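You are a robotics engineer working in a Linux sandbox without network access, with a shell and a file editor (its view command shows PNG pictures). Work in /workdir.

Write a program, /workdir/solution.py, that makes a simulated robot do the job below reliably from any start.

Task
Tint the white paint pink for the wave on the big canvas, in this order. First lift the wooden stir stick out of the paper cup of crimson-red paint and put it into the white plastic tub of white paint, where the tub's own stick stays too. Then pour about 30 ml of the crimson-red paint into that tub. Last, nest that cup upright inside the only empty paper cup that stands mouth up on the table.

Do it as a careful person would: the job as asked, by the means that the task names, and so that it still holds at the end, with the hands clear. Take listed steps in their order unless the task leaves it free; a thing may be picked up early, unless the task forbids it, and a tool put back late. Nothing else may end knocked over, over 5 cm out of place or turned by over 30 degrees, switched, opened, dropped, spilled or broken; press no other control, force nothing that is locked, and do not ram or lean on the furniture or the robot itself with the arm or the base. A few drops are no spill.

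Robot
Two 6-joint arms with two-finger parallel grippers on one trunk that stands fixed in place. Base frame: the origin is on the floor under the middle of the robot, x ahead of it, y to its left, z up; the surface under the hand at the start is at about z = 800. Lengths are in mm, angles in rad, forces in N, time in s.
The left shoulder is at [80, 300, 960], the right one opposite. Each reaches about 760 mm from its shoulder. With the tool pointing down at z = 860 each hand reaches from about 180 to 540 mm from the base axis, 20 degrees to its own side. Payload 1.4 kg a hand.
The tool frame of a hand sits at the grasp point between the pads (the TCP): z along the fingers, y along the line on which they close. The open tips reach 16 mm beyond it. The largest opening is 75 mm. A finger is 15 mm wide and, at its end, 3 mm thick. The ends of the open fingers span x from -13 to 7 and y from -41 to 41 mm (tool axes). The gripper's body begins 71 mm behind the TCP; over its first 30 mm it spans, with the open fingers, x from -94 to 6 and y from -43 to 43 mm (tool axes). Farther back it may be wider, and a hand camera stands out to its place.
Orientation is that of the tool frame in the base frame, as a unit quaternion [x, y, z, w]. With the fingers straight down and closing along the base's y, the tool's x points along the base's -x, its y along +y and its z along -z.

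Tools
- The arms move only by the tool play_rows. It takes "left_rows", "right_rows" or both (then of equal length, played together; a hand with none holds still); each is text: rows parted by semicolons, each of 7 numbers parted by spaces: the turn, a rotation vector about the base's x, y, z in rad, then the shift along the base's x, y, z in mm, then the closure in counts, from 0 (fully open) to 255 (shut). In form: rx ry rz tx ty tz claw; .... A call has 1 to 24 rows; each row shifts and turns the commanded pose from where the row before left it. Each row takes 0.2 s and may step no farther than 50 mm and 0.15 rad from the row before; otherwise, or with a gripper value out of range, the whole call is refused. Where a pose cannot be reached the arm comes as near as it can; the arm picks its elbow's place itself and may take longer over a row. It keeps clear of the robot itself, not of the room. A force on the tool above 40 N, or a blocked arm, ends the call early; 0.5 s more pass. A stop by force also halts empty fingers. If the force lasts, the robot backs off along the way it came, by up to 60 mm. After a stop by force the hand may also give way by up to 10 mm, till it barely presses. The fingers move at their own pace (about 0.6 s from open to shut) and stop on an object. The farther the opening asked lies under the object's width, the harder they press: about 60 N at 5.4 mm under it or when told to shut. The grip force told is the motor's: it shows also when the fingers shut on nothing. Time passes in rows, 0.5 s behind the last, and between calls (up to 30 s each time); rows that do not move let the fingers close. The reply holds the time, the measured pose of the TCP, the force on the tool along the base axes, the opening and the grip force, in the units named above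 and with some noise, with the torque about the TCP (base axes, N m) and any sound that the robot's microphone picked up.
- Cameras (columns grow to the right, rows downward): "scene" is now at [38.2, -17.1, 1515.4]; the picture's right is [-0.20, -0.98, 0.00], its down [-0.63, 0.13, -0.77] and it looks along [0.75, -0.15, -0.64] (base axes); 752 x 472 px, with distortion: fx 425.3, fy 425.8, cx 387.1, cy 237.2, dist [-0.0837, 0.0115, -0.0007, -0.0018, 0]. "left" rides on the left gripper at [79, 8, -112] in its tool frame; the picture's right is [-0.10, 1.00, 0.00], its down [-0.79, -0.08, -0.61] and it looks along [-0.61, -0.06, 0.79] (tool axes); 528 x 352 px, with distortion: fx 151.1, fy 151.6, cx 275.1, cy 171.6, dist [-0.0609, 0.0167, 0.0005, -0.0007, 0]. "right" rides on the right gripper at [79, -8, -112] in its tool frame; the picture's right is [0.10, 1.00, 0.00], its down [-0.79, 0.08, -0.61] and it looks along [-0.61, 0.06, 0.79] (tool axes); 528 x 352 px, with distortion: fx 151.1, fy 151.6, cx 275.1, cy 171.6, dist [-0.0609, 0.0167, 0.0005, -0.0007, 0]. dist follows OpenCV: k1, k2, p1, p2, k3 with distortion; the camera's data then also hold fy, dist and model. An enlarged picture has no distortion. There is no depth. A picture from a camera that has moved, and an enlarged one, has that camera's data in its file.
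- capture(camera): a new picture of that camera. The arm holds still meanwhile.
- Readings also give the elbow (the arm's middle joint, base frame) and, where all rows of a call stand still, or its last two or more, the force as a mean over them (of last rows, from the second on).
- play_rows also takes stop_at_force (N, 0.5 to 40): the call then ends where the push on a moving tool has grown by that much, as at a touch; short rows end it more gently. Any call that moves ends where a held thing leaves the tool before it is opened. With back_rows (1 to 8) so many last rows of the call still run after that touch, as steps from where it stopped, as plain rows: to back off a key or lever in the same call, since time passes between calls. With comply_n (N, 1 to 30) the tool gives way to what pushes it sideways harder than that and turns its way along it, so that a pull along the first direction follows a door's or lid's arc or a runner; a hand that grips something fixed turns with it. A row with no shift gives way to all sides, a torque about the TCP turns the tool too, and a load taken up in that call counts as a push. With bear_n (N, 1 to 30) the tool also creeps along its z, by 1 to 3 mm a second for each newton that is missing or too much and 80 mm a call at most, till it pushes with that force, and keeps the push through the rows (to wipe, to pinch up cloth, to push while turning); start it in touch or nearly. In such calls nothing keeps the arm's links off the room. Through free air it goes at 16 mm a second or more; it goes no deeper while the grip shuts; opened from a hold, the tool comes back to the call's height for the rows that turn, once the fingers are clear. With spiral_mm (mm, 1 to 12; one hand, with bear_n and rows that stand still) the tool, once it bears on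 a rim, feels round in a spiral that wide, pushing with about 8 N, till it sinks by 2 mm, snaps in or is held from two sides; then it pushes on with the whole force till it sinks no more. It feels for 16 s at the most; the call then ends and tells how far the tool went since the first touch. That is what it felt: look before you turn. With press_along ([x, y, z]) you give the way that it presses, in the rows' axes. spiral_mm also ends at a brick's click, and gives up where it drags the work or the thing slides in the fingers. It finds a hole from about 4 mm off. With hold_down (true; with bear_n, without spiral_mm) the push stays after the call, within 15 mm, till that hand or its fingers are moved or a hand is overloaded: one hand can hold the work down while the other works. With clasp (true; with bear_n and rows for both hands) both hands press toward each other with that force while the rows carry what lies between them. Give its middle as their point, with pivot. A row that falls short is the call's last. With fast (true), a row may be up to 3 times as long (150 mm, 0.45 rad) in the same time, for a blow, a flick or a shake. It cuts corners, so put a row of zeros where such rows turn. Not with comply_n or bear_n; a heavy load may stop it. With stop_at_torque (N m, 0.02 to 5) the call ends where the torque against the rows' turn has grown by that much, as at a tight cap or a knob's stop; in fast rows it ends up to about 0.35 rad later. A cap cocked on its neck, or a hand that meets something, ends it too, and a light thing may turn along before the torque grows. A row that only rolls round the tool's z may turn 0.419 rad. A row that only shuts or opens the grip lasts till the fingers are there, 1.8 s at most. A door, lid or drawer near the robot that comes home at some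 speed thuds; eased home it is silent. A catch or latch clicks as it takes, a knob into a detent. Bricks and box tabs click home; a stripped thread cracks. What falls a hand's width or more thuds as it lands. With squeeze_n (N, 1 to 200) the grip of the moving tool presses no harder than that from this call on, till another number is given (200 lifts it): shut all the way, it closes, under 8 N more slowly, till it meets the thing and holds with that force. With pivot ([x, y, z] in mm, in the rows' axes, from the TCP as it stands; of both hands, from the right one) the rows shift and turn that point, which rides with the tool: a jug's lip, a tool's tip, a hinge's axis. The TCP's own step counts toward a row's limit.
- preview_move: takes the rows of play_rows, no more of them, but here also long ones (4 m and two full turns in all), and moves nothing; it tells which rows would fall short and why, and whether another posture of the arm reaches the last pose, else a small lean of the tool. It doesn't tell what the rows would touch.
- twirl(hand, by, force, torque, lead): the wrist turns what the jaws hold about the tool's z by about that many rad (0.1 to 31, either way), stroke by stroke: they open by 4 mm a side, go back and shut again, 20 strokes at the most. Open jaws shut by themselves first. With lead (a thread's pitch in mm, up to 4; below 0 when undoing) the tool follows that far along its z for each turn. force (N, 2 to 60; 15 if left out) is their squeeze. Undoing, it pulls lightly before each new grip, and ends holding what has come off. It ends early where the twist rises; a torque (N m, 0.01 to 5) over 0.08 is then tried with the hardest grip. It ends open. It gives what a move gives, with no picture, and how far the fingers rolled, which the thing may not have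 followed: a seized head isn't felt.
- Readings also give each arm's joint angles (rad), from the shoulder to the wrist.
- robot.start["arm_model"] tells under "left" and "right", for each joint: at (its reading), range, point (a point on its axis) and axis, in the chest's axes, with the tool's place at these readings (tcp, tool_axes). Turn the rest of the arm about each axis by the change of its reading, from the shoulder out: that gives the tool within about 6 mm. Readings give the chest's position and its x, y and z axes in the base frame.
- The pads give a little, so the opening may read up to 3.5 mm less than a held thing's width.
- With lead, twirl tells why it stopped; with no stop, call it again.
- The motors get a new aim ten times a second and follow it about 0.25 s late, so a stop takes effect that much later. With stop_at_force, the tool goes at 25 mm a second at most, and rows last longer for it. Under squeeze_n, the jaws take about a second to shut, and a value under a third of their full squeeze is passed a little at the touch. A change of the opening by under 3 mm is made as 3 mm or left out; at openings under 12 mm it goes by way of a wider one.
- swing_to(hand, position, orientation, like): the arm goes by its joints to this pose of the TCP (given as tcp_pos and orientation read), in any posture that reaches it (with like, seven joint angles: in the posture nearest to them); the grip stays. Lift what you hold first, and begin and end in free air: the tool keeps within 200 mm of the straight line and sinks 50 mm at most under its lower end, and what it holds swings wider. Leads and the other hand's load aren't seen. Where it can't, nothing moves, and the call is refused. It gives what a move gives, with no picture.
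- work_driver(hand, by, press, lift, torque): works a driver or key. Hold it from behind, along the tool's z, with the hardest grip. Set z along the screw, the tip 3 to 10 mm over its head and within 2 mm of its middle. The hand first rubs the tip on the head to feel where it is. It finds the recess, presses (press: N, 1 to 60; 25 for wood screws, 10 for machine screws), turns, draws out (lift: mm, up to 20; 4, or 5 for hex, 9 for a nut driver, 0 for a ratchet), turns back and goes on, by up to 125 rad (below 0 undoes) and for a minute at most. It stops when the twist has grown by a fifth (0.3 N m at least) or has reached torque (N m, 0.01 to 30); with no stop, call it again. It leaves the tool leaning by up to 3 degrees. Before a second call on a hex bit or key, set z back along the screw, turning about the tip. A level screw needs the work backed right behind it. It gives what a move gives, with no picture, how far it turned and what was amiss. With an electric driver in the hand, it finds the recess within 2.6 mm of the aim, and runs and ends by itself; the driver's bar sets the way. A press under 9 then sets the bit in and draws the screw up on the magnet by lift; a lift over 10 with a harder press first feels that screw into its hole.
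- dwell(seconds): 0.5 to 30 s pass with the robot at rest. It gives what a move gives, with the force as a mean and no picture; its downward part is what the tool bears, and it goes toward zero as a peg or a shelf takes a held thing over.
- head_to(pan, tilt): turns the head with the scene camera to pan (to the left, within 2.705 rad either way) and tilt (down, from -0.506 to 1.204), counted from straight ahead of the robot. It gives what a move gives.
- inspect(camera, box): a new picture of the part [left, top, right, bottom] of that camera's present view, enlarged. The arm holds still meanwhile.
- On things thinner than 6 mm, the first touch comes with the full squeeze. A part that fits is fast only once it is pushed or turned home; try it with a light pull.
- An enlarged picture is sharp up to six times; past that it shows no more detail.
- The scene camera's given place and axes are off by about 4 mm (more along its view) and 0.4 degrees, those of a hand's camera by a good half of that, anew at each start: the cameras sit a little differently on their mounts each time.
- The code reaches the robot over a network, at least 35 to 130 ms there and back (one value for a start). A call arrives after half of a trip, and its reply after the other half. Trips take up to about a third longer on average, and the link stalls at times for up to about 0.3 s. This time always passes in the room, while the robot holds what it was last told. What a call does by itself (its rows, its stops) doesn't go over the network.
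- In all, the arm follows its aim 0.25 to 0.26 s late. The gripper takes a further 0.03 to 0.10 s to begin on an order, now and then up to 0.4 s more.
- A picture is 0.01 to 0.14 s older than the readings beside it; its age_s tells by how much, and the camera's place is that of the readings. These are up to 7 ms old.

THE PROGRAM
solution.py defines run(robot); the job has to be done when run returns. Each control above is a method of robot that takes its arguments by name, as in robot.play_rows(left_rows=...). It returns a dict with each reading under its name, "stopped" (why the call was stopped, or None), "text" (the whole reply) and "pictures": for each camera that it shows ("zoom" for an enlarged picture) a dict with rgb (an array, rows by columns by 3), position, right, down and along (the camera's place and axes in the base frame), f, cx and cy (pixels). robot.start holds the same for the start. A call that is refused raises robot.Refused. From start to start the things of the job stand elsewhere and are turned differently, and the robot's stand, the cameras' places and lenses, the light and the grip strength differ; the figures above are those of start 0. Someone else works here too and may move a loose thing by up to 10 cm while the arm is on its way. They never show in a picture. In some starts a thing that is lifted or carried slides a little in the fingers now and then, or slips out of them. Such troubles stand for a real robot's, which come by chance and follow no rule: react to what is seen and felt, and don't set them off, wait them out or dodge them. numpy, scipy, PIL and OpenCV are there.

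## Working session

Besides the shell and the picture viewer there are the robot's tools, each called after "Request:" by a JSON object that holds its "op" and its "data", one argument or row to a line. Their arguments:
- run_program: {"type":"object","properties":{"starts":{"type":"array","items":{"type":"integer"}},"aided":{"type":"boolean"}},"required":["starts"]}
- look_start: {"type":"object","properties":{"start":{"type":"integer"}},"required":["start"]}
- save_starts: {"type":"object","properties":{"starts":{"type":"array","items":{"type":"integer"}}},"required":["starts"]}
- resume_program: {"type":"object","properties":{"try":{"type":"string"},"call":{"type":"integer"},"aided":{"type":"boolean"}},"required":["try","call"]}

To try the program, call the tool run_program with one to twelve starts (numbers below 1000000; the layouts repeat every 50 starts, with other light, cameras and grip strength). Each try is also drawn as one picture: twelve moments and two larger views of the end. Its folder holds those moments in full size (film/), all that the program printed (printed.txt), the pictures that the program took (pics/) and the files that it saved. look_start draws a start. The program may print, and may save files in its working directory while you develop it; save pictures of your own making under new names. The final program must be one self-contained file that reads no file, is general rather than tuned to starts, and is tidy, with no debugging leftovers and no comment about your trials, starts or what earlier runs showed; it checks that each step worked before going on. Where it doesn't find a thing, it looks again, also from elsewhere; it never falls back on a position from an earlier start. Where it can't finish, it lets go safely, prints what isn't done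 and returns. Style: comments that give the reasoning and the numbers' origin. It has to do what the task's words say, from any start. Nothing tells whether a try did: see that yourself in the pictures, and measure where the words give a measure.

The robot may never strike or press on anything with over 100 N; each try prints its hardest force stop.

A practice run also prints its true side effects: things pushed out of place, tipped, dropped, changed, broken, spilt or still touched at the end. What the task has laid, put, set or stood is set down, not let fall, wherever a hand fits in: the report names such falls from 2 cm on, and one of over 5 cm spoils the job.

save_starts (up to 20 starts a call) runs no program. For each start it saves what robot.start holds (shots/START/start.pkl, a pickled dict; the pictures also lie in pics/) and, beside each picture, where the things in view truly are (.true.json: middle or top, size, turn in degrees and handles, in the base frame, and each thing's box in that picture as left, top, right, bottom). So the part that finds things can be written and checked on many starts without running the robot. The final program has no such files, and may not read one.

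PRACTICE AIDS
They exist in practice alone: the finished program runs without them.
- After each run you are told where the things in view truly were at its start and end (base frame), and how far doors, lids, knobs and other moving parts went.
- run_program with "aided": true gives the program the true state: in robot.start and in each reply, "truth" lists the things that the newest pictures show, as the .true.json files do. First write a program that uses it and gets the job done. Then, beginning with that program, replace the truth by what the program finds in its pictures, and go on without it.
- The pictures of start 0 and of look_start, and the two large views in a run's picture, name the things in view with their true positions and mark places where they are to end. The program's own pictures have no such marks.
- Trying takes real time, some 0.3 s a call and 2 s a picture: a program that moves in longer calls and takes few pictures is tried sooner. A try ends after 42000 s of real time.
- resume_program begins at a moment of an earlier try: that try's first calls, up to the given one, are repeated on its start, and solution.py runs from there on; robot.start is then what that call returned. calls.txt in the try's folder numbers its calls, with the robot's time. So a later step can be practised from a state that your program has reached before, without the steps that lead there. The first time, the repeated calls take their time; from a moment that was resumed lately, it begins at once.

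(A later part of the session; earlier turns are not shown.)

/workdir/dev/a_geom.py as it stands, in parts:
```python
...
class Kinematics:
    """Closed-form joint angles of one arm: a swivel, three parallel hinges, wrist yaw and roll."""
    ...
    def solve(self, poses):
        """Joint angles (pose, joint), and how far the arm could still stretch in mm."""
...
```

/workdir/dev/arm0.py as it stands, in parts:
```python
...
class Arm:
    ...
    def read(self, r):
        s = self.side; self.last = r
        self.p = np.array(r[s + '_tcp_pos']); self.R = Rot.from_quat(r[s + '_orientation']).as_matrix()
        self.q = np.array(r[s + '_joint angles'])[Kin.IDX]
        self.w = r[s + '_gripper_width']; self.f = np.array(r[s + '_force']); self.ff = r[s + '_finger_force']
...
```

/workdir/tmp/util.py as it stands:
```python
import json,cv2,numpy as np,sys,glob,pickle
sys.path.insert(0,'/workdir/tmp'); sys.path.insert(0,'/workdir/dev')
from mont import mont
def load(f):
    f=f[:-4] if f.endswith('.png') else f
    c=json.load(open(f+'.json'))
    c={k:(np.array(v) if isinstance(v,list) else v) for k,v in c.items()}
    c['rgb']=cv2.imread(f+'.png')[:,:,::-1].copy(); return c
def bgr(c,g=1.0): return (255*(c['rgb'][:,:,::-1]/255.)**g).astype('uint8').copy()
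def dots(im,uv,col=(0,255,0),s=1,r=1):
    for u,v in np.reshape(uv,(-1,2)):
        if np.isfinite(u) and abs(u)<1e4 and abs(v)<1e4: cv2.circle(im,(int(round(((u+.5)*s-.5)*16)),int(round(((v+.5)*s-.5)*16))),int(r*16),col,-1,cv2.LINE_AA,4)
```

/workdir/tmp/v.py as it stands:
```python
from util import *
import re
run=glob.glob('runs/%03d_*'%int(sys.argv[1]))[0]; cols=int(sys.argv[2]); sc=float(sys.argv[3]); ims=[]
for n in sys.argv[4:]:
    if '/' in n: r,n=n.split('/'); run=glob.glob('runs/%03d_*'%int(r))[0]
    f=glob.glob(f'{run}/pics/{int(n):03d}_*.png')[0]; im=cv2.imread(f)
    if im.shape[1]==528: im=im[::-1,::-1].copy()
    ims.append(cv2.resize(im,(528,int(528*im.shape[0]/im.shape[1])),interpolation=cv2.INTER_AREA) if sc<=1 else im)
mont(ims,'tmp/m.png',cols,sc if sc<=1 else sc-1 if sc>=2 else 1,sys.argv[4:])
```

```bash
cd /workdir; tail -n +44 runs/012_start8/log.txt | cut -c1-200; echo; tail -n +42 runs/012_start1/log.txt | cut -c1-200
```

```text
 59 reach l [568.9 -63.6 876.5] az-11 p28 miss [ 0.2 -1.3  1.5] tw [-0.3 -0.2 -0.3] lead [ 0.8 -2.2  0.5] slack 60
 60   sight [ 0.2  1.3 -0.7] ax [0.3 0.1] off [-16.5  -0.3   7.1] twist [-0.6 -2.7  0. ] tcp-base [-18.9   0.7  78.6]
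 61 reach l [584.6 -66.6 868. ] az-11 p28 miss [ 0.1 -1.   1.2] tw [-0.  -0.1 -0.2] lead [ 0.8 -2.2  0.5] slack 47
 62   sight [-0.3  0.4  0.4] ax [-0.5  0. ] off [-15.5  -0.7   6.7] twist [-0.6 -2.2  0. ] tcp-base [-1.9 -0.8 68.8]
 65 shut l 62.3 [586.6 -68.6 868.8] az-11 p28
 66    TRUTH magenta paint cup [590.0, -70.0, 863.0] 90.0 1 [823.0, 903.0]
 67    TRUTH magenta paint cup [587.0, -68.0, 971.0] 89.0 1 [931.0, 1012.0]
 68   load cup [58.9  0.3 36.3] [ -0.  -31.4] w 62.3
 69    TRUTH magenta paint cup [580.0, -63.0, 961.0] 89.0 3 [919.0, 1002.0]
 70    TRUTH magenta paint cup [427.0, -113.0, 964.0] 43.0 6 [920.0, 1007.0]
 70 reach l [ 416.7 -107.5 1011.2] az-61 p31 miss [ -1.9   1.3 -11. ] tw [0.8 1.3 0.2] lead [ 2.3 -3.2  9.3] slack 99
 71   load cup [55.8 -0.1 45.9] [  0.5 -38.6] w 62.3
 72    TRUTH magenta paint cup [439.0, -108.0, 987.0] 38.0 33 [935.0, 1040.0]
 72 reach l [ 414.  -110.4 1016.7] az-25 p47 miss [-0.1 -0.9  2.9] tw [-0.4  0.1 -0.4] lead [ 2.4 -2.5  7. ] slack 21
 73    weak fit_round 0.71
 73   sight [-3.2 -0.3  1.8] ax [0.6 0.2] off [-14.8  -1.2   5.1] twist [-0.4 -2.9 -0. ] tcp-base [ 10.7  17.4 218. ]
 74    TRUTH magenta paint cup [437.0, -106.0, 965.0] 37.0 33 [913.0, 1017.0]
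 74 reach l [ 414.  -110.4  998.7] az-25 p47 miss [-0.3 -0.4 -2.4] tw [ 0.1 -0.1 -0.1] lead [ 2.4 -2.5  7. ] slack 31
 75    weak fit_round 0.63
 75   sight [-0.1 -0.1  1.2] ax [-0.2  0.2] off [-14.   -1.8   4. ] twist [-0.2 -2.7 -0. ] tcp-base [ 10.5  17.8 195.2]
 76   load cup [44.2 -0.  60.3] [  0.4 -53.3] w 62.3
 77    TRUTH magenta paint cup [433.0, -103.0, 962.0] 35.0 44 [907.0, 1017.0]
 78 y", line 1359, in g
    r = f(**kw); _n[0] += 1
           ~~~~~~~~~~~~^^
Refused: row 1 steps farther than a row can; nothing moved


 61 reach l [670.8 -71.1 874.5] az-13 p21 miss [ 0.4 -0.3  2. ] tw [-0.4 -0.2  0.1] lead [-0.1  0.9  1.1] slack 27
 62   sight [ 0.2 -0.2 -0.2] ax [-0.2 -0.2] off [  2.7   1.7 -19.6] twist [2.7 2.7 0. ] tcp-base [-18.8   4.6  76.7]
 65 reach l [687.2 -74.9 868. ] az-13 p21 miss [1.4 1.1 2.5] tw [-0.3 -0.4  0.5] lead [-1.1  0.2  1.1] slack 12
 66   sight [ 1.7 -1.   2.6] ax [-0.6  0.3] off [  1.7   2.4 -22.2] twist [3.  3.3 0. ] tcp-base [-2.5  2.5 67.9]
 68 shut l 63.1 [687.5 -73.6 868.7] az-12 p21
 69    TRUTH magenta paint cup [690.0, -69.0, 880.0] 90.0 0 [840.0, 919.0]
 70    TRUTH magenta paint cup [665.0, -52.0, 969.0] 90.0 2 [929.0, 1010.0]
 71   load cup [63.9  0.1 26.4] [ -0.  -20.2] w 63.1
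 72    TRUTH magenta paint cup [660.0, -49.0, 984.0] 90.0 2 [943.0, 1025.0]
 73    TRUTH magenta paint cup [489.0, -143.0, 969.0] 68.0 2 [928.0, 1010.0]
 73 reach l [ 480.7 -147.1 1011.1] az-34 p20 miss [ -1.6   1.5 -11.1] tw [ 1.2  1.2 -0.3] lead [ 0.2 -1.  10. ] slack 96
 74   load cup [63.8  0.3 26.8] [  0.  -20.5] w 63.1
 75    TRUTH magenta paint cup [474.0, -155.0, 994.0] 76.0 37 [933.0, 1054.0]
 75 reach l [ 483.5 -145.9 1013.9] az-56 p35 miss [0.3 0.9 3. ] tw [-0.1 -0.6  0.5] lead [-0.  -1.7  7.6] slack 46
 76   sight [-1.  -2.2 -3.8] ax [0.8 0.3] off [ -0.5   3.3 -18.8] twist [3.3 2.5 0. ] tcp-base [-24.1  -6.3 220.3]
 77    TRUTH magenta paint cup [475.0, -157.0, 969.0] 77.0 37 [908.0, 1030.0]
 77 reach l [ 483.5 -145.9  995.9] az-56 p35 miss [-0.3 -0.2 -1. ] tw [ 0.1  0.1 -0.1] lead [-0.  -1.7  7.6] slack 51
 78   sight [ 0.3 -0.6 -0.3] ax [-0.1 -0. ] off [ -0.5   4.  -18.5] twist [3.3 2.6 0. ] tcp-base [-22.5  -7.6 195.2]
 79   load cup [59.8 -0.2 35.8] [ -0.1 -28.7] w 63.1
 80    TRUTH magenta paint cup [476.0, -160.0, 966.0] 88.0 53 [904.0, 1028.0]
 82    TRUTH magenta paint cup [481.0, -157.0, 963.0] 78.0 36 [904.0, 1023.0]
 84    TRUTH magenta paint cup [499.0, -148.0, 956.0] 67.0 12 [910.0, 1002.0]
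 84 tip: paint 79.6 poured 0.0 aim 59.6 reached 59.3
 85    TRUTH magenta paint cup [498.0, -148.0, 974.0] 67.0 12 [928.0, 1020.0]
 86    TRUTH magenta paint cup [616.0, -13.0, 978.0] 77.0 12 [931.0, 1025.0]
 87    TRUTH magenta paint cup [733.0, 128.0, 953.0] 88.0 11 [905.0, 1000.0]
 87 reach l [ 727.8  136.  1012.4] az-14 p27 miss [-2.4 -1.8 -8.3] tw [-0.3  1.5 -0.4] lead [ 1.9 -0.3 14.2] slack 7
 88    weak fit_round 0.79
 89    TRUTH magenta paint cup [732.0, 129.0, 1001.0] 88.0 15 [951.0, 1050.0]
 90    TRUTH magenta paint cup [506.0, -150.0, 984.0] 78.0 14 [937.0, 1030.0]
 90 reach l [ 483.  -151.  1011.7] az-24 p29 miss [1.4 2.6 5.2] tw [ 0.4 -0.8 -0.1] lead [ 0.8 -2.3 10.1] slack 50
 91   load cup [50.8  1.8 49.8] [ -1.1 -42.3] w 63.1
 92    TRUTH magenta paint cup [483.0, -171.0, 987.0] 79.0 49 [926.0, 1047.0]
 92 reach l [ 490.8 -149.5 1010.4] az-75 p32 miss [ 1.6 -0.8 -0.8] tw [ 0.1 -0.4  0.1] lead [-0.4 -1.7 10.7] slack 18
 93   sight [ 1.   2.2 -0.2] ax [-0.4 -0.4] off [ -0.    3.4 -18. ] twist [2.9 2.9 0. ] tcp-base [-12.9 -13.1 210.1]
 94    TRUTH magenta paint cup [482.0, -169.0, 968.0] 79.0 49 [908.0, 1029.0]
 94 reach l [ 490.8 -149.5  992.4] az-75 p32 miss [ 1.2  0.2 -1.2] tw [-0.2 -0.1  0.1] lead [-0.4 -1.7 10.7] slack 27
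 95   sight [ 0.2 -0.1 -0.8] ax [0.1 0. ] off [ -0.6   3.5 -17.3] twist [2.9 2.8 0. ] tcp-base [-14.2 -11.4 191.9]
 96   load cup [50.7  0.9 50.1] [ -1.1 -42.3] w 63.1
 97    TRUTH magenta paint cup [485.0, -169.0, 971.0] 90.0 64 [913.0, 1029.0]
 99    TRUTH magenta paint cup [485.0, -166.0, 972.0] 79.0 49 [912.0, 1032.0]
101    TRUTH magenta paint cup [496.0, -149.0, 953.0] 69.0 2 [912.0, 993.0]
101 tip: paint 79.6 poured 13.2 aim 64.1 reached 64.1
102    TRUTH magenta paint cup [490.0, -143.0, 996.0] 69.0 1 [956.0, 1036.0]
103    TRUTH magenta paint cup [721.0, 131.0, 986.0] 89.0 11 [939.0, 1034.0]
103 reach l [ 712.6  139.8 1016.4] az-14 p30 miss [-2.7 -1.4  2. ] tw [-0.8  0.5 -0.5] lead [ 1.8 -0.6  9.1] slack 7
104    weak fit_round 0.78
105    TRUTH magenta paint cup [481.0, -127.0, 986.0] 89.0 1 [946.0, 1026.0]
105 reach l [ 466.1 -133.3 1013.2] az-14 p42 miss [2.2 1.1 5.8] tw [-0.1 -0.8  0.2] lead [ 0.  -1.5  4.4] slack 6
106   load cup [50.5  1.9 50.4] [ -0.9 -42.6] w 63.1
107    TRUTH magenta paint cup [483.0, -139.0, 975.0] 83.0 2 [934.0, 1016.0]
107    NOTE {'left hand out of reach, approached as far as the arm can': 'row 5 (row 5: the arm is stretched; short by 5.0 mm and 0.035 rad)'}
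107 reach l [ 494.  -150.1 1007.5] az-68 p30 miss [-17.2   6.7  -4.7] tw [ 44.8 -26.    3.8] lead [13.7 -6.8  8.1] slack -0
108    weak fit_round 0.79
108   sight [-1.9 -2.4 -8.2] ax [ 1.6 -0.5] off [ -4.5   7.6 -10. ] twist [2.4 1.2 0. ] tcp-base [-32.8  -1.5 210.1]
109    TRUTH magenta paint cup [483.0, -139.0, 960.0] 83.0 3 [919.0, 1001.0]
109    NOTE {'left hand out of reach, approached as far as the arm can': 'row 1 (row 1: the arm is stretched; short by 20.0 mm and 0.105 rad)'}
110    TRUTH magenta paint cup [484.0, -140.0, 964.0] 83.0 3 [922.0, 1006.0]
110    NOTE {'left hand out of reach, approached as far as the arm can': 'row 1 (row 1: the arm is stretched; short by 18.0 mm and 0.105 rad)'}
110 y", line 1359, in g
    r = f(**kw); _n[0] += 1
           ~~~~~~~~~~~~^^
Refused: row 1 steps farther than a row can; nothing moved
```

```bash
cd /workdir; ls runs; for r in runs/00[5-9]*; do echo $r; grep -n -i "pour\|tilt\|squeeze" $r/solution.py | head -12; tail -5 $r/printed.txt | cut -c1-200; done; tail -5 runs/012_start8/calls.txt
```

```text
003_start0
004_start20
005_start6
006_start6
007_start6
008_start1
008_start2
008_start3
008_start4
009_start1
009_start14
009_start15
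009_start20
009_start26
009_start30
009_start33
009_start37
009_start38
009_start8
010_start8
011_start8
012_start1
012_start8
runs/005_start6
281:        tilted = unit(axis + q[3] * e1 + q[4] * e2)
282:        return middle + q[:3] - 40 * tilted, tilted
468:    for n in names: print('TRUE',n,t[n]['centre'],t[n]['yaw'],t[n]['tilt']) if n in t else print('TRUE',n,'unseen')
471:    robot.head_to(pan=0.0,tilt=0.8)
477:    st=t['magenta stir stick']; az=rad(st['yaw']); el=rad(st['tilt'])
486:    A.grip(0,squeeze_n=8); show(robot,'magenta stir stick')
507:    A.grip(0,squeeze_n=8); show(robot,'magenta paint cup'); calib(A,red,'cup held')
   offset [-7.9  3.1 -9.1] twist [-4.5  2.9 -0.1]
  left t77.9 n5 read [638.8 -73.5 875.5] lag [ -6.3   1.1 -13.6] [ 0.7  2.  -0.6] w 59.8 8.4 F [9.7, -7.4, -0.8] 
TRUE magenta paint cup [645.0, -72.0, 843.0] 78.0 2
  left t80.7 n11 read [614.3 -66.5 986.1] lag [ -1.8   0.3 -23. ] [ 1.7  2.5 -0.7] w 59.8 8.1 F [-2.3, 1.9, -3.4] 
TRUE magenta paint cup [621.0, -64.0, 954.0] 78.0 3
runs/006_start6
281:        tilted = unit(axis + q[3] * e1 + q[4] * e2)
282:        return middle + q[:3] - 40 * tilted, tilted
468:    for n in names: print('TRUE',n,t[n]['centre'],t[n]['yaw'],t[n]['tilt']) if n in t else print('TRUE',n,'unseen')
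486:        A.grip(0,squeeze_n=n); A.take(robot.dwell(seconds=1.5)); print(n,A.width,A.reply['left_finger_force'])
497:    def pose_for(lip,tilt):
498:        ax=np.cross(UP,to); Rt=turn(ax*tilt)
506:    for tilt in (30,45,50,55,60,65,70):
507:        P=pose_for(lip+UP*max(0,60-2*tilt)+15*UP,rad(tilt)); A.go(P,pace=10)
508:        print('TILT',tilt); enlarge(robot,'scene',sc,lip-15*to-10*UP,90); 
INHAND [48.13 -3.85 39.08] 28.76003323554355 -0.13585763846789112 [0.83 0.81 0.   1.  ] world [506.18 -95.9  983.67] 70.20042962287016
  left t147.1 n17 read [495.  -96.6 974.1] lag [-3.1  2.1 -8.9] [1.3 0.7 0.2] w 63.0 3.6 F [-2.2, 1.7, -2.6] 
  left t151.1 n17 read [ 494.8  -97.  1002.2] lag [-2.4  2.5  0.3] [ 0.9 -0.3  0.6] w 63.0 3.7 F [-3.4, 2.9, -0.7] 
INHAND [48.31 -3.8  36.76] 28.010408506020486 -0.3545211753529981 [0.81 0.75 0.05 1.  ] world [ 492.46 -103.06  972.11] 1.6776894810006668
TRUE magenta paint cup [494.0, -99.0, 972.0] 33.0 5
runs/007_start6
281:        tilted = unit(axis + q[3] * e1 + q[4] * e2)
282:        return middle + q[:3] - 40 * tilted, tilted
fwd c [ 0.0  0.0  0.0] m [-2.9 -0.8  6.2] qc    0    0    0    0    0    0 | lag   -4  -28   38  -22    5   -5
bck c [-29.0   7.8  15.0] m [-26.9   6.9   6.6] qc  -21 -198  302 -102   19   -9 | lag    2   24  -23   16   -4    2
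fwd c [ 0.0  0.0  0.0] m [-1.9 -1.9  7.0] qc    0    0    0    0    0    0 | lag   -5  -11    3   -4    5   -5
dth c [ 0.0  0.0  0.0] m [ 0.3 -2.4 -2.2] qc    0    0    0    0    0    0 | lag   -2   24  -41   23    0   -2
dth c [ 0.0  0.0  0.0] m [ 0.2 -0.8 -4.1] qc    0    0    0    0    0    0 | lag   -0    9   -5    3   -2   -2
runs/008_start1
281:        tilted = unit(axis + q[3] * e1 + q[4] * e2)
282:        return middle + q[:3] - 40 * tilted, tilted
runs/008_start2
281:        tilted = unit(axis + q[3] * e1 + q[4] * e2)
282:        return middle + q[:3] - 40 * tilted, tilted
runs/008_start3
281:        tilted = unit(axis + q[3] * e1 + q[4] * e2)
282:        return middle + q[:3] - 40 * tilted, tilted
runs/008_start4
281:        tilted = unit(axis + q[3] * e1 + q[4] * e2)
282:        return middle + q[:3] - 40 * tilted, tilted
runs/009_start1
296:        tilted = unit(axis + q[3] * e1 + q[4] * e2)
297:        return middle + q[:3] - 40 * tilted, tilted
481:    robot.head_to(pan=0.0,tilt=0.8)
7.8>1.6>3.1 0.6 5.1>1.6>3.7 2.3>1.8>2.7 2.2>0.8 2.8>2.2>1.6 2.3>0.9 3.8>1.4 2.4>3.8>1.3 0.7
runs/009_start14
296:        tilted = unit(axis + q[3] * e1 + q[4] * e2)
297:        return middle + q[:3] - 40 * tilted, tilted
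481:    robot.head_to(pan=0.0,tilt=0.8)
4.9>1.5>0.2 1.3 4.1>0.5 1.1 3.1>1.3 3.0>2.5>1.7 2.1>0.8 1.6>0.4 1.7>3.5>7.3 4.6>2.5>2.9
runs/009_start15
296:        tilted = unit(axis + q[3] * e1 + q[4] * e2)
297:        return middle + q[:3] - 40 * tilted, tilted
481:    robot.head_to(pan=0.0,tilt=0.8)
2.4>2.2>3.1 3.6>3.0>0.9 2.7>0.9 0.5 4.2>2.9>1.8 7.2>3.5>5.9 1.1 4.6>2.1>5.3 4.1>1.5 3.6>0.8
runs/009_start20
296:        tilted = unit(axis + q[3] * e1 + q[4] * e2)
297:        return middle + q[:3] - 40 * tilted, tilted
481:    robot.head_to(pan=0.0,tilt=0.8)
0.7 2.3>1.4 4.3>2.9>3.0 2.1>3.5>4.3 4.4>2.2>1.4 3.6>1.8>2.4 2.5>2.5>2.4 1.7>1.5 6.6>1.6>3.3 2.8>1.2
runs/009_start26
296:        tilted = unit(axis + q[3] * e1 + q[4] * e2)
297:        return middle + q[:3] - 40 * tilted, tilted
481:    robot.head_to(pan=0.0,tilt=0.8)
5.9>5.0>1.8 2.1>2.9>2.7 4.5>3.5>2.6 2.3>1.0 2.4>1.1 2.0>2.0>2.5 3.4>4.6>3.6 0.8 2.1>4.1>1.8 2.9>1.8>1.7
runs/009_start30
296:        tilted = unit(axis + q[3] * e1 + q[4] * e2)
297:        return middle + q[:3] - 40 * tilted, tilted
481:    robot.head_to(pan=0.0,tilt=0.8)
3.2>2.0>1.2 1.0 3.0>2.2>2.0 2.2>1.4 4.4>1.3 2.9>2.6>3.5 5.2>2.2>1.0 2.5>0.9 2.5>1.4 2.3>2.3>0.6
runs/009_start33
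296:        tilted = unit(axis + q[3] * e1 + q[4] * e2)
297:        return middle + q[:3] - 40 * tilted, tilted
481:    robot.head_to(pan=0.0,tilt=0.8)
5.6>3.3>1.3 4.5>4.7>6.8 1.4 8.2>8.2>5.7 5.1>2.8>1.2 5.0>1.2 3.5>1.4 3.8>0.7 3.6>4.3>6.2 1.3
runs/009_start37
296:        tilted = unit(axis + q[3] * e1 + q[4] * e2)
297:        return middle + q[:3] - 40 * tilted, tilted
481:    robot.head_to(pan=0.0,tilt=0.8)
2.5>1.3 2.1>1.0 3.3>2.5>1.7 2.7>2.4>2.1 8.9>7.1>1.7 6.3>1.1 7.7>4.7>4.4 3.9>3.2>3.8 2.5>1.8>2.8 0.8
runs/009_start38
296:        tilted = unit(axis + q[3] * e1 + q[4] * e2)
297:        return middle + q[:3] - 40 * tilted, tilted
481:    robot.head_to(pan=0.0,tilt=0.8)
2.8>2.1>1.9 1.2 2.6>1.4 0.3 3.0>4.1>5.5 1.7>3.5>2.6 5.1>5.9>2.0 1.5 1.5>2.2>2.2 0.6
runs/009_start8
296:        tilted = unit(axis + q[3] * e1 + q[4] * e2)
297:        return middle + q[:3] - 40 * tilted, tilted
481:    robot.head_to(pan=0.0,tilt=0.8)
6.2>2.6>3.3 1.2 3.9>0.5 1.6>2.2>6.4 7.9>10.9>2.7 0.4 2.6>1.2 1.8>2.3>1.9 2.3>1.8>1.5 2.3>1.3
74 92.6 s play_rows
75 92.7 s inspect
76 93.0 s inspect
77 97.1 s play_rows
78 102.7 s dwell
```

```bash
cd /workdir; ls runs/012_start1/pics | grep png | tail -22 | tr '\n' ' '; python3 tmp/v.py 12 4 0.75 $(ls runs/012_start1/pics | grep png | tail -16 | head -12 | cut -c1-3 | tr '\n' ' ')
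```

```text
053_zoom.png 054_zoom.png 055_zoom.png 059_zoom.png 060_zoom.png 066_zoom.png 069_zoom.png 072_zoom.png 076_zoom.png 083_zoom.png 086_zoom.png 089_zoom.png 091_zoom.png 092_zoom.png 105_zoom.png 109_zoom.png 111_zoom.png 114_zoom.png 115_zoom.png 125_zoom.png 128_zoom.png 130_zoom.png 
```

```bash
cd /workdir; sed -n 480,520p runs/006_start6/solution.py; cut -c1-170 runs/006_start6/printed.txt | head -70
```

```text
    print(os.getcwd(), list(robot.start)[:5])
    A,R=revive(robot,6)
    A.offset=np.array([-3.4,3.9,-8.9]); A.twist=turn(rad([-3.1,1.7,-0.1]))
    A.command=(A.read[0]-[-0.9,-1.8,6.7],A.read[1])
    red=np.array([648,-77,800.]); tub=np.array([460,-135,800.])
    for n in (1,2,3,4):
        A.grip(0,squeeze_n=n); A.take(robot.dwell(seconds=1.5)); print(n,A.width,A.reply['left_finger_force'])
    def held():
        v=A.look(A.pose[0]+A.pose[1]@inhand[0]+40*A.pose[1]@inhand[1],70)
        b,a,h=fit_cup(v,A.pose[0]+A.pose[1]@inhand[0],A.pose[1]@inhand[1],search=10)
        inhand[:]=[A.pose[1].T@(b-A.pose[0]),A.pose[1].T@a]
        print('INHAND',inhand[0],np.degrees(np.arctan2(-inhand[1][2],-inhand[1][0])),np.degrees(inhand[1][1]),h,'world',b+39*a,np.degrees(np.arccos(a[2])))
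    inhand=[A.pose[1].T@(red-A.pose[0]),A.pose[1].T@UP]; held()
    h=heading(rad(-15)); G=A.pose
    A.go(shifted(G,30*UP-5*h),pace=8); show(robot,'magenta paint cup'); held()
    A.go(shifted(G,160*UP-50*h),pace=15); show(robot,'magenta paint cup'); held()
    psi=rad(-62); to=heading(psi-rad(80))
    def pose_for(lip,tilt):
        ax=np.cross(UP,to); Rt=turn(ax*tilt)
        up0=tool_axes(psi,rad(28)); R0=turn_onto(up0@inhand[1],UP)@up0
        Rr=Rt@R0; a=Rt@UP; base=lip-Rt@(35*to+78*UP)
        return base-Rr@inhand[0],Rr
    lip=tub-10*to+150*UP
    P=pose_for(lip+60*UP,0); A.go(P,pace=20); A.settle(P,3,2)
    sc=robot.capture(camera='scene')['pictures']['scene']; enlarge(robot,'scene',sc,lip+40*UP-35*to,75); held()
    last=0
    for tilt in (30,45,50,55,60,65,70):
        P=pose_for(lip+UP*max(0,60-2*tilt)+15*UP,rad(tilt)); A.go(P,pace=10)
        print('TILT',tilt); enlarge(robot,'scene',sc,lip-15*to-10*UP,90); 
        A.take(robot.dwell(seconds=3)); show(robot,'magenta paint cup'); held(); enlarge(robot,'scene',sc,lip-15*to-10*UP,90)
    A.go(pose_for(lip+15*UP,rad(30)),pose_for(lip+60*UP,0),pace=15)
    enlarge(robot,'scene',sc,lip+40*UP-35*to,75); held();show(robot,'magenta paint cup')
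    enlarge(robot,'scene',sc,tub+80*UP,75)
/workdir/runs/006_start6 ['stopped', 'text', 'time', 'left_tcp_pos', 'left_orientation']
  left t78.0 n1 read [641.5 -75.3 868.6] lag [-0.5 -1.4  7.1] [ 0.1 -0.1  0.3] w 67.7 1.2 F [-2.5, 1.4, 0.4] 
1 67.7 0.9
  left t81.3 n1 read [641.8 -75.4 869. ] lag [-0.2 -1.5  7.5] [ 0.  -0.3  0.2] w 63.0 4.1 F [-3.1, 1.3, 0.4] 
2 63.0 4.3
  left t84.2 n1 read [641.8 -75.4 869. ] lag [-0.2 -1.5  7.5] [ 0.  -0.3  0.2] w 63.0 4.0 F [-4.0, 3.0, 0.1] 
3 63.0 4.5
  left t87.0 n1 read [641.8 -75.4 869. ] lag [-0.2 -1.5  7.5] [ 0.  -0.3  0.2] w 63.0 4.4 F [-2.7, 2.2, 0.8] 
4 63.0 4.1
INHAND [48.12  2.36 36.8 ] 27.613501666185794 -1.586670551822381 [0.69 0.75 0.9  0.05] world [648.76 -72.9  839.38] 1.7035853064125395
  left t91.1 n7 read [633.  -70.8 874.7] lag [ -4.1   3.3 -24.3] [1.9 2.4 0.2] w 63.0 4.4 F [2.2, -1.3, -2.7] 
TRUE magenta paint cup [640.0, -69.0, 843.0] 79.0 2
INHAND [46.1   1.9  39.04] 30.210231689169046 -0.887720580087565 [0.72 0.69 0.95 0.  ] world [640.11 -67.92 845.28] 2.202031697087451
  left t94.5 n13 read [ 592.9  -59.3 1003.6] lag [ -0.7   3.2 -25.4] [2.3 2.5 0. ] w 63.0 4.1 F [-2.7, 2.9, -5.4] 
TRUE magenta paint cup [601.0, -57.0, 973.0] 79.0 2
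INHAND [47.53 -3.15 38.74] 27.940480421010843 -1.1459085344979307 [0.83 0.72 0.2  1.  ] world [599.16 -61.48 972.89] 3.924926337940542
  left t98.7 n17 read [494.4 -98.9 985.9] lag [ -2.7  -0.3 -15.1] [1.6 1.6 0.9] w 63.0 3.6 F [0.4, -1.7, -1.3] 
  left t99.6 n2 read [495.7 -95.9 992.9] lag [ -4.1   2.4 -23.1] [2.5 2.7 0.7] w 63.0 4.9 F [-4.1, 2.6, -4.3] 
  left t100.6 n2 read [ 497.4  -97.3 1000.5] lag [ -3.8   3.7 -23.6] [2.7 2.7 0.6] w 63.0 4.5 F [-2.2, 0.3, -3.0] 
INHAND [47.33 -4.17 37.86] 28.991151008283946 -0.39779651699980234 [0.83 0.67 0.05 1.  ] world [ 494.63 -104.9   971.08] 1.0409054313397224
  left t105.8 n22 read [499.3 -94.5 971. ] lag [-1.7  3.3 -7.7] [0.7 1.7 0.6] w 63.4 4.0 F [1.3, -0.8, -0.2] 
TILT 30
TRUE magenta paint cup [508.0, -87.0, 941.0] 30.0 28
INHAND [47.99 -3.67 37.39] 28.134610925504745 -0.36565324413368017 [0.81 0.78 0.   1.  ] world [505.13 -94.16 940.54] 29.336943705459674
  left t112.5 n11 read [496.7 -95.9 973.7] lag [ -1.5   3.7 -16.3] [1.4 2.3 0.5] w 63.4 5.1 F [3.7, -3.3, -0.7] 
TILT 45
TRUE magenta paint cup [510.0, -85.0, 945.0] 25.0 43
INHAND [48.29 -3.83 37.84] 28.40299599781182 -0.3959767110048829 [0.81 0.75 0.   0.9 ] world [506.78 -92.22 944.87] 44.134692665908
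  left t117.7 n4 read [495.  -97.2 978.4] lag [ -1.8   3.6 -15.6] [1.8 2.  0.2] w 63.4 4.3 F [2.4, -2.0, -0.9] 
TILT 50
TRUE magenta paint cup [510.0, -86.0, 951.0] 23.0 48
INHAND [47.35  1.11 38.73] 29.532332241515043 0.4217182266936891 [0.83 0.69 0.7  0.15] world [510.09 -91.7  954.97] 48.57151932405455
  left t123.3 n5 read [490.4 -99.7 982.8] lag [-1.8  3.4 -9.8] [1.1 1.6 0.3] w 63.4 4.2 F [2.6, -2.2, -0.2] 
TILT 55
TRUE magenta paint cup [507.0, -88.0, 957.0] 22.0 54
INHAND [48.25 -4.04 38.57] 28.13861863513673 -0.11071082493383737 [0.81 0.78 0.   0.85] world [504.01 -94.21 955.99] 55.26858696475598
  left t128.6 n4 read [ 491.6 -100.1  985.2] lag [ -1.3   2.6 -15.6] [1.6 1.5 0.1] w 63.4 4.1 F [3.0, -2.5, -1.0] 
TILT 60
TRUE magenta paint cup [509.0, -88.0, 960.0] 19.0 58
INHAND [48.33 -4.08 38.61] 28.09212366784928 -0.3220541881943882 [0.83 0.78 0.   0.9 ] world [506.45 -94.34 959.61] 59.8756749215441
  left t134.0 n4 read [ 490.6 -102.8  995.2] lag [-0.3  1.4 -8.9] [1.  1.1 0.3] w 63.4 4.3 F [-0.1, 1.2, 0.7] 
TILT 65
TRUE magenta paint cup [510.0, -90.0, 972.0] 17.0 63
INHAND [48.05 -4.03 39.08] 28.651121940342605 0.2672122535475333 [0.81 0.78 0.   1.  ] world [507.02 -96.59 971.8 ] 63.96895548476553
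  left t139.3 n4 read [ 488.8 -103.3 1005.7] lag [ 0.3  2.8 -0.6] [0.2 0.4 0.4] w 63.0 4.3 F [1.8, -0.4, 0.4] 
TILT 70
TRUE magenta paint cup [510.0, -91.0, 984.0] 14.0 69
INHAND [48.13 -3.85 39.08] 28.76003323554355 -0.13585763846789112 [0.83 0.81 0.   1.  ] world [506.18 -95.9  983.67] 70.20042962287016
  left t147.1 n17 read [495.  -96.6 974.1] lag [-3.1  2.1 -8.9] [1.3 0.7 0.2] w 63.0 3.6 F [-2.2, 1.7, -2.6] 
  left t151.1 n17 read [ 494.8  -97.  1002.2] lag [-2.4  2.5  0.3] [ 0.9 -0.3  0.6] w 63.0 3.7 F [-3.4, 2.9, -0.7] 
INHAND [48.31 -3.8  36.76] 28.010408506020486 -0.3545211753529981 [0.81 0.75 0.05 1.  ] world [ 492.46 -103.06  972.11] 1.6776894810006668
TRUE magenta paint cup [494.0, -99.0, 972.0] 33.0 5
```

View /workdir/tmp/m.png

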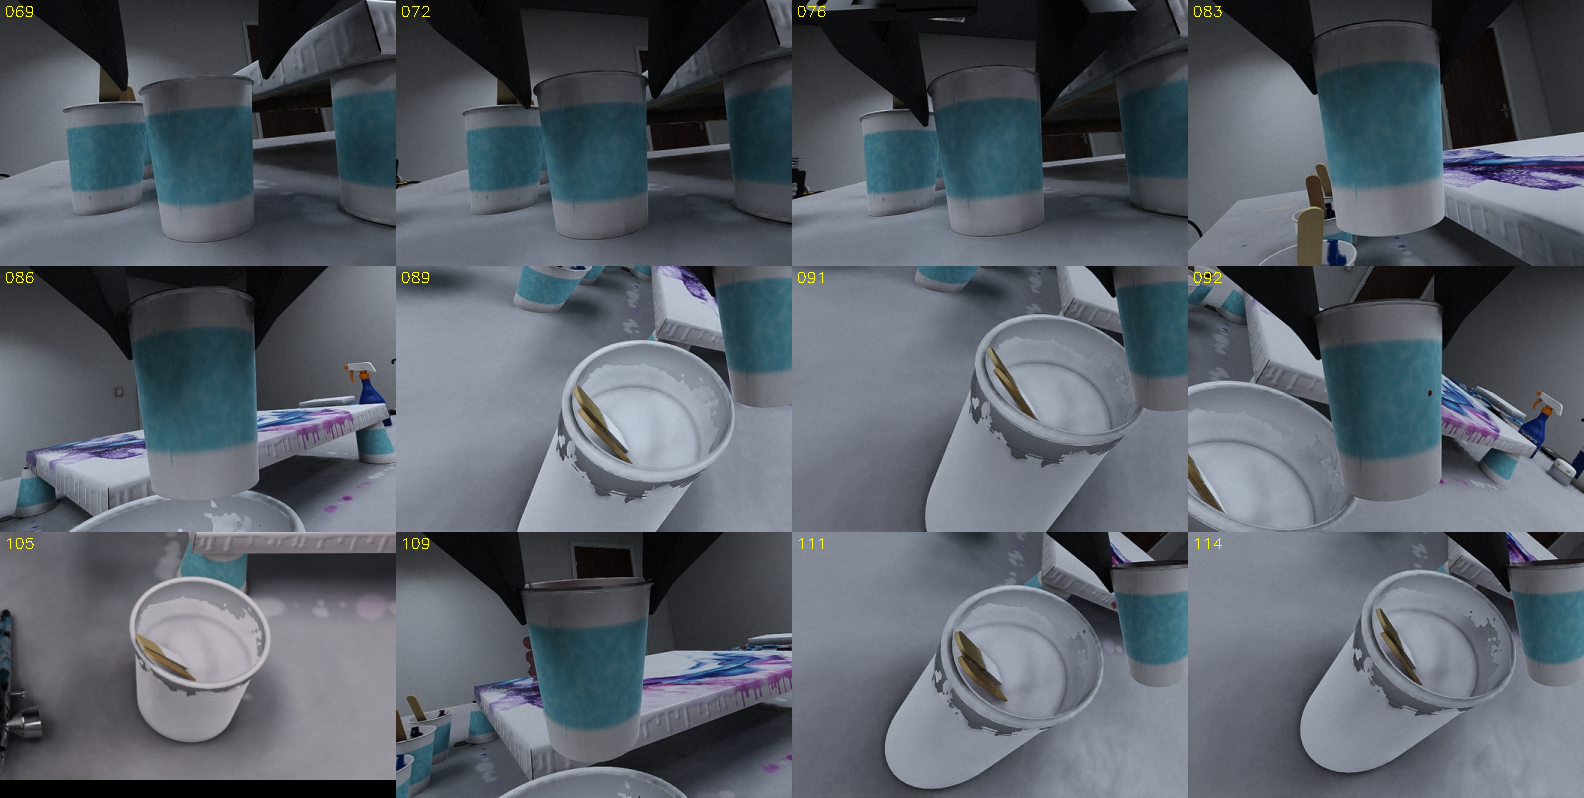

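```bash
cd /workdir; python3 tmp/v.py 12 2 2.5 092 109 125 128 2>&1; python3 - <<'E'
import cv2
im=cv2.imread('/workdir/tmp/m.png'); print(im.shape)
E
```

```text
(1416, 2256, 3)
```

View /workdir/tmp/m.png

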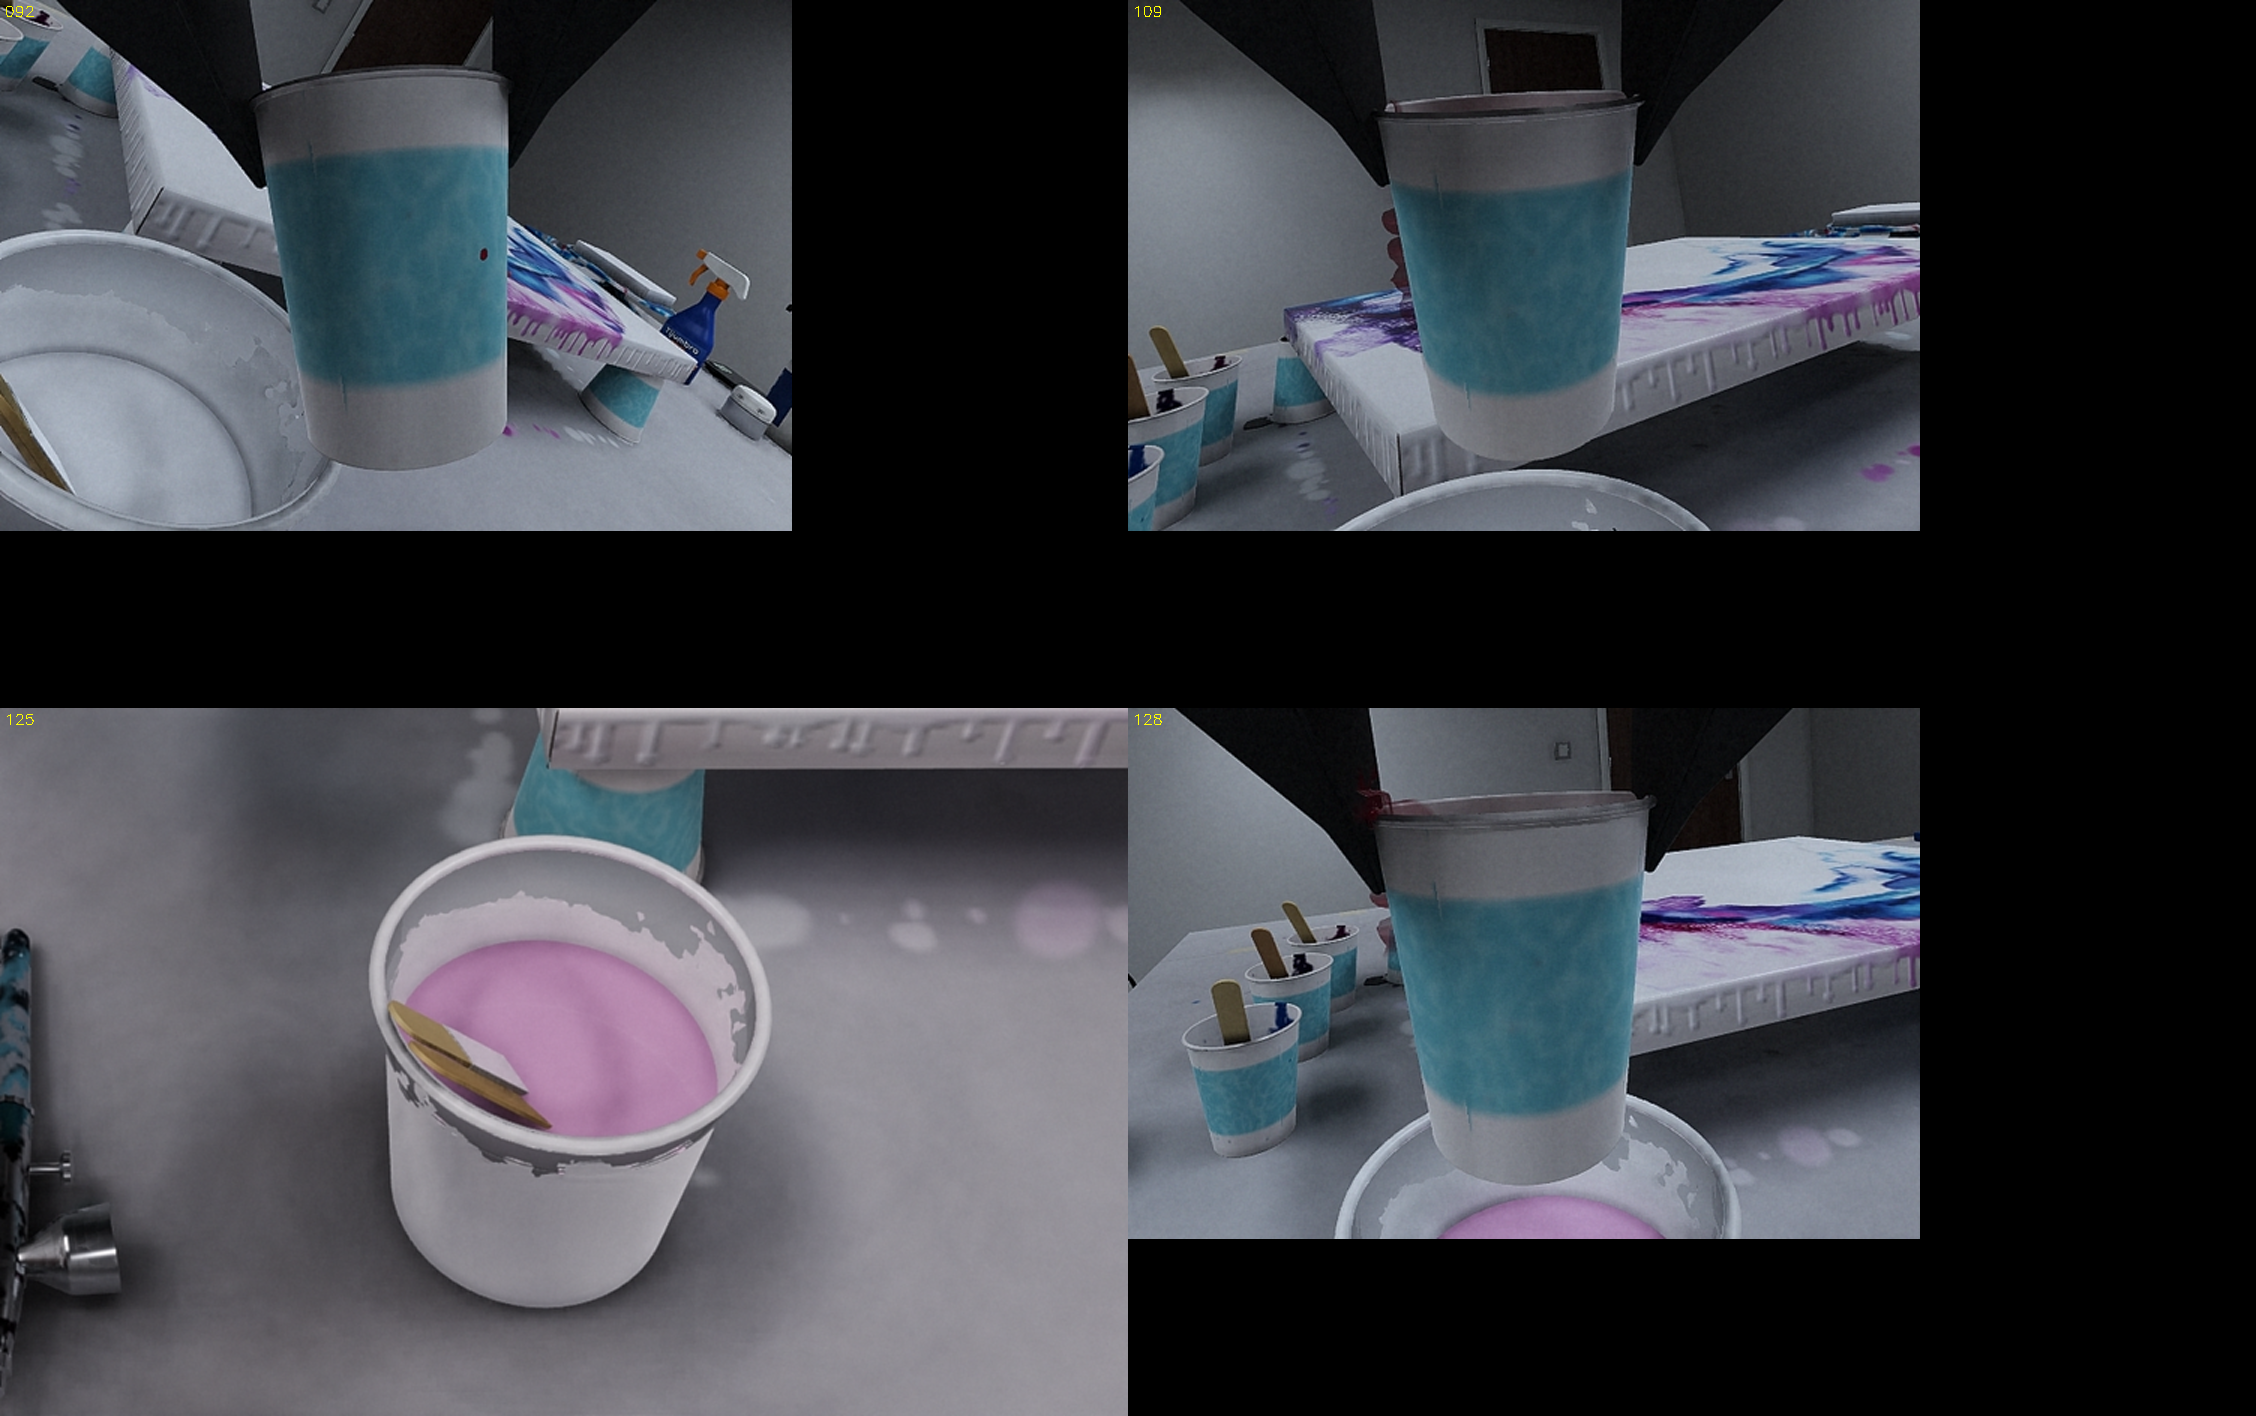

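```bash
cd /workdir; cat > solution.py <<'E'
def run(robot):
    print(robot.start['text'][:1500]); print([k for k in robot.start])
    print([t for t in robot.start['truth'] if 'magenta paint' in t['name'] or 'tub' in t['name']])
E
```

```text
(no output)
```

Request:
{"op": "resume_program", "data": {
  "try": "012_start8",
  "call": 77,
  "aided": true
}}

```text
start 8: the program ran to its end; ended at 97 s after 0 calls; force stops 0; side effects: magenta cup tipped; magenta cup is still touched; picture: runs/013_start8/film.png
truly, at the start (base frame, mm): magenta stir stick middle [575.0, -62.0, 867.0], turned 148.0 degrees; white paint tub middle [410.0, -135.0, 854.0], turned 90.0 degrees; magenta paint cup middle [593.0, -73.0, 839.0], turned 90.0 degrees; empty paper cup middle [684.0, 125.0, 839.0], turned -144.0 degrees; white stir stick middle [407.0, -126.0, 861.0], turned 109.0 degrees; upturned paper cup middle [554.0, -178.0, 839.0], turned -50.0 degrees; airbrush middle [422.0, 42.0, 808.0], turned 179.0 degrees; airbrush trigger middle [412.0, 15.0, 811.0], slid to -0.0 (shut 0.0, open 3.0); large wet canvas middle [750.0, -450.0, 893.0], turned 90.0 degrees; blue stir stick middle [658.0, -18.0, 867.0], turned -173.0 degrees; blue paint cup middle [679.0, -16.0, 839.0], turned 90.0 degrees; upturned paper cup middle [554.0, -722.0, 839.0], turned -50.0 degrees
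truly, at the end (base frame, mm): magenta stir stick middle [388.0, -127.0, 865.0], turned 102.0 degrees; white paint tub middle [410.0, -135.0, 854.0], turned 90.0 degrees; magenta paint cup middle [433.0, -103.0, 962.0], turned 35.0 degrees; empty paper cup middle [684.0, 125.0, 839.0], turned -144.0 degrees; white stir stick middle [408.0, -126.0, 861.0], turned 108.0 degrees; upturned paper cup middle [554.0, -178.0, 839.0], turned -50.0 degrees; airbrush trigger middle [412.0, 15.0, 811.0], slid to -0.0 (shut 0.0, open 3.0); airbrush middle [422.0, 42.0, 808.0], turned 179.0 degrees; blue stir stick middle [658.0, -17.0, 867.0], turned -174.0 degrees; blue paint cup middle [679.0, -16.0, 839.0], turned 90.0 degrees; large wet canvas middle [750.0, -450.0, 893.0], turned 90.0 degrees; violet stir stick middle [784.0, -32.0, 867.0], turned 167.0 degrees; upturned paper cup middle [554.0, -722.0, 839.0], turned -50.0 degrees; violet paint cup middle [805.0, -37.0, 839.0], turned 90.0 degrees
truly, parts that move: airbrush trigger slides from 0 (shut) to 3 (open) mm: -0 at the start, -0 to -0 on the way, -0 at the end
time: 97.1
left_tcp_pos: [420.9, -109.7, 984.4]
left_orientation: [0.594, 0.726, 0.203, 0.281]
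left_force: [-1.6, 2.4, -0.7]
left_wrist_torque: [-0.14, 0.08, 0.01]
left_gripper_width: 62.3
left_finger_force: 3.3
left_joint angles: [1.045, 1.096, 0.0, 0.29, 1.316, 2.143, -0.459]
left_elbow: [188.1, 80.0, 1081.0]
right_tcp_pos: [378.3, -400.2, 1038.0]
right_orientation: [0.079, 0.922, -0.032, 0.377]
right_force: [1.4, 0.2, 0.6]
right_wrist_torque: [0.0, 0.07, 0.03]
right_gripper_width: 75.0
right_finger_force: 0.0
right_joint angles: [-0.351, -0.279, 0.0, 1.983, 0.668, 1.447, -0.129]
right_elbow: [10.7, -282.0, 1214.1]
left joints allow a turn about the tool's z of: [1.571, 0.0]
chest position: [-0.2, 0.1, 959.9]
chest axes: [[1.0, 0.0, 0.0], [0.0, 1.0, 0.0], [0.0, 0.0, 1.0]]
head pan, tilt: [0.002, 0.801]
['stopped', 'text', 'time', 'left_tcp_pos', 'left_orientation', 'left_force', 'left_wrist_torque', 'left_gripper_width', 'left_finger_force', 'left_joint angles', 'left_elbow', 'right_tcp_pos', 'right_orientation', 'right_force', 'right_wrist_torque', 'right_gripper_width', 'right_finger_force', 'right_joint angles', 'right_elbow', "left joints allow a turn about the tool's z of", 'chest position', 'chest axes', 'head pan, tilt', 'truth', 'pictures', 'arm_model']
[{'name': 'white paint tub', 'centre': [410.0, -135.0, 854.0], 'size': [110.0, 107.0, 108.0], 'yaw': 90.0, 'tilt': 0, 'foot_top_z': [800.0, 908.0]}, {'name': 'magenta paint cup', 'centre': [433.0, -103.0, 962.0], 'size': [70.0, 69.0, 78.0], 'yaw': 35.0, 'tilt': 44, 'foot_top_z': [907.0, 1017.0]}]
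```

```bash
cd /workdir; cat tmp/lib.py | head -30; python3 - <<'E'
import pickle,numpy as np
exec(open('dev/a_geom.py').read())
s=pickle.load(open('shots/8/start.pkl','rb'))
print(s['arm_model']['left']['range'], s['arm_model']['left']['at'])
K=Kinematics(s,'left')
R=Rotation.from_quat([0.594, 0.726, 0.203, 0.281]).as_matrix()
print(R.round(2)); print(K.solve([(np.array([420.9,-109.7,984.4]),R)]))
E
grep -n "" runs/012_start8/calls.txt | sed -n 1,3p; ls runs/012_start8
```

```text
from util import *
for _f in ('a_geom','b_vision'): exec(open(f'/workdir/dev/{_f}.py').read())
np.set_printoptions(suppress=True,precision=2,linewidth=200)
S9=(1,8,14,20,30,38,15,26,33,37)
def truth9(s): return json.load(open(f'runs/009_start{s}/truth.json'))
def foot(t,n): return np.array([*t[n]['centre'][:2],800.])
def draw(v,curves,g=0.8,s=1):
    im=bgr(v,g)
    if s!=1: im=cv2.resize(im,None,fx=s,fy=s,interpolation=cv2.INTER_CUBIC)
    for c in curves: dots(im,project(v,c[0] if isinstance(c,tuple) else c),(0,0,255),s,1.0)
    return im
def plot(series,w=700,h=350,ylim=None):
    im=np.full((h,w,3),255,np.uint8); X=np.concatenate([s[0] for s in series]); Y=np.concatenate([s[1] for s in series])
    x0,x1=np.nanmin(X),np.nanmax(X); y0,y1=ylim or (np.nanmin(Y),np.nanmax(Y))
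    for k,(x,y) in enumerate(series):
        col=[int(c) for c in cv2.cvtColor(np.uint8([[[k*37%180,255,200]]]),cv2.COLOR_HSV2BGR)[0,0]]
        p=np.stack([40+(np.array(x)-x0)/(x1-x0)*(w-50),h-20-(np.nan_to_num(y)-y0)/(y1-y0)*(h-30)],1)
        cv2.polylines(im,[(p*16).astype('int32')],False,col,1,cv2.LINE_AA,4)
    for t in np.linspace(0,1,7):
        cv2.putText(im,'%.4g'%(x0+t*(x1-x0)),(int(25+t*(w-60)),h-4),0,.4,(0,0,0)); cv2.putText(im,'%.3g'%(y0+t*(y1-y0)),(0,int(h-18-t*(h-30))),0,.4,(0,0,0))
    return im
[[-2.58309, 3.01942], [-1.53589, 2.05949], [0.0, 0.0], [0.03491, 3.05433], [-1.53589, 1.53589], [0.03491, 3.10669], [-2.05949, 2.05949]] [0.00262, 0.46705, 0.0, 1.62385, 1.05749, 1.57429, -0.00489]
[[-0.14  0.75  0.65]
 [ 0.98  0.21 -0.04]
 [-0.17  0.63 -0.76]]
(array([[-1.04466629,  1.09902907,  0.28241739,  1.31785794,  2.14327059,
         0.45893851]]), array([0.11332132]))
1:1 1.6 s play_rows
2:2 4.2 s play_rows
3:3 4.3 s inspect
calls.txt
film
film.png
log.txt
pics
printed.txt
solution.py
```

```bash
cd /workdir; cat > solution.py <<'E'
import numpy as np
from scipy.spatial.transform import Rotation as R
def run(robot):
    r0=robot.start
    def show(r,name):
        print(name,np.round(np.subtract(r['left_tcp_pos'],r0['left_tcp_pos']),1),np.round((R.from_quat(r['left_orientation'])*R.from_quat(r0['left_orientation']).inv()).as_rotvec(),3),r['left_joint angles'],[k+str(r[k]) for k in r if 'allow' in k or 'reach' in k])
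    show(robot.play_rows(left_rows='0 0 0 0 0 0 255;0 0 0 0 0 0 255'),'zero')
    show(robot.play_rows(left_rows=';'.join(['0 0 0 -5 10 4 255']*6)),'-30 60 24')
    show(robot.play_rows(left_rows=';'.join(['0 0 0 -5 10 4 255']*6)),'-60 120 48')
E
```

```text
(no output)
```

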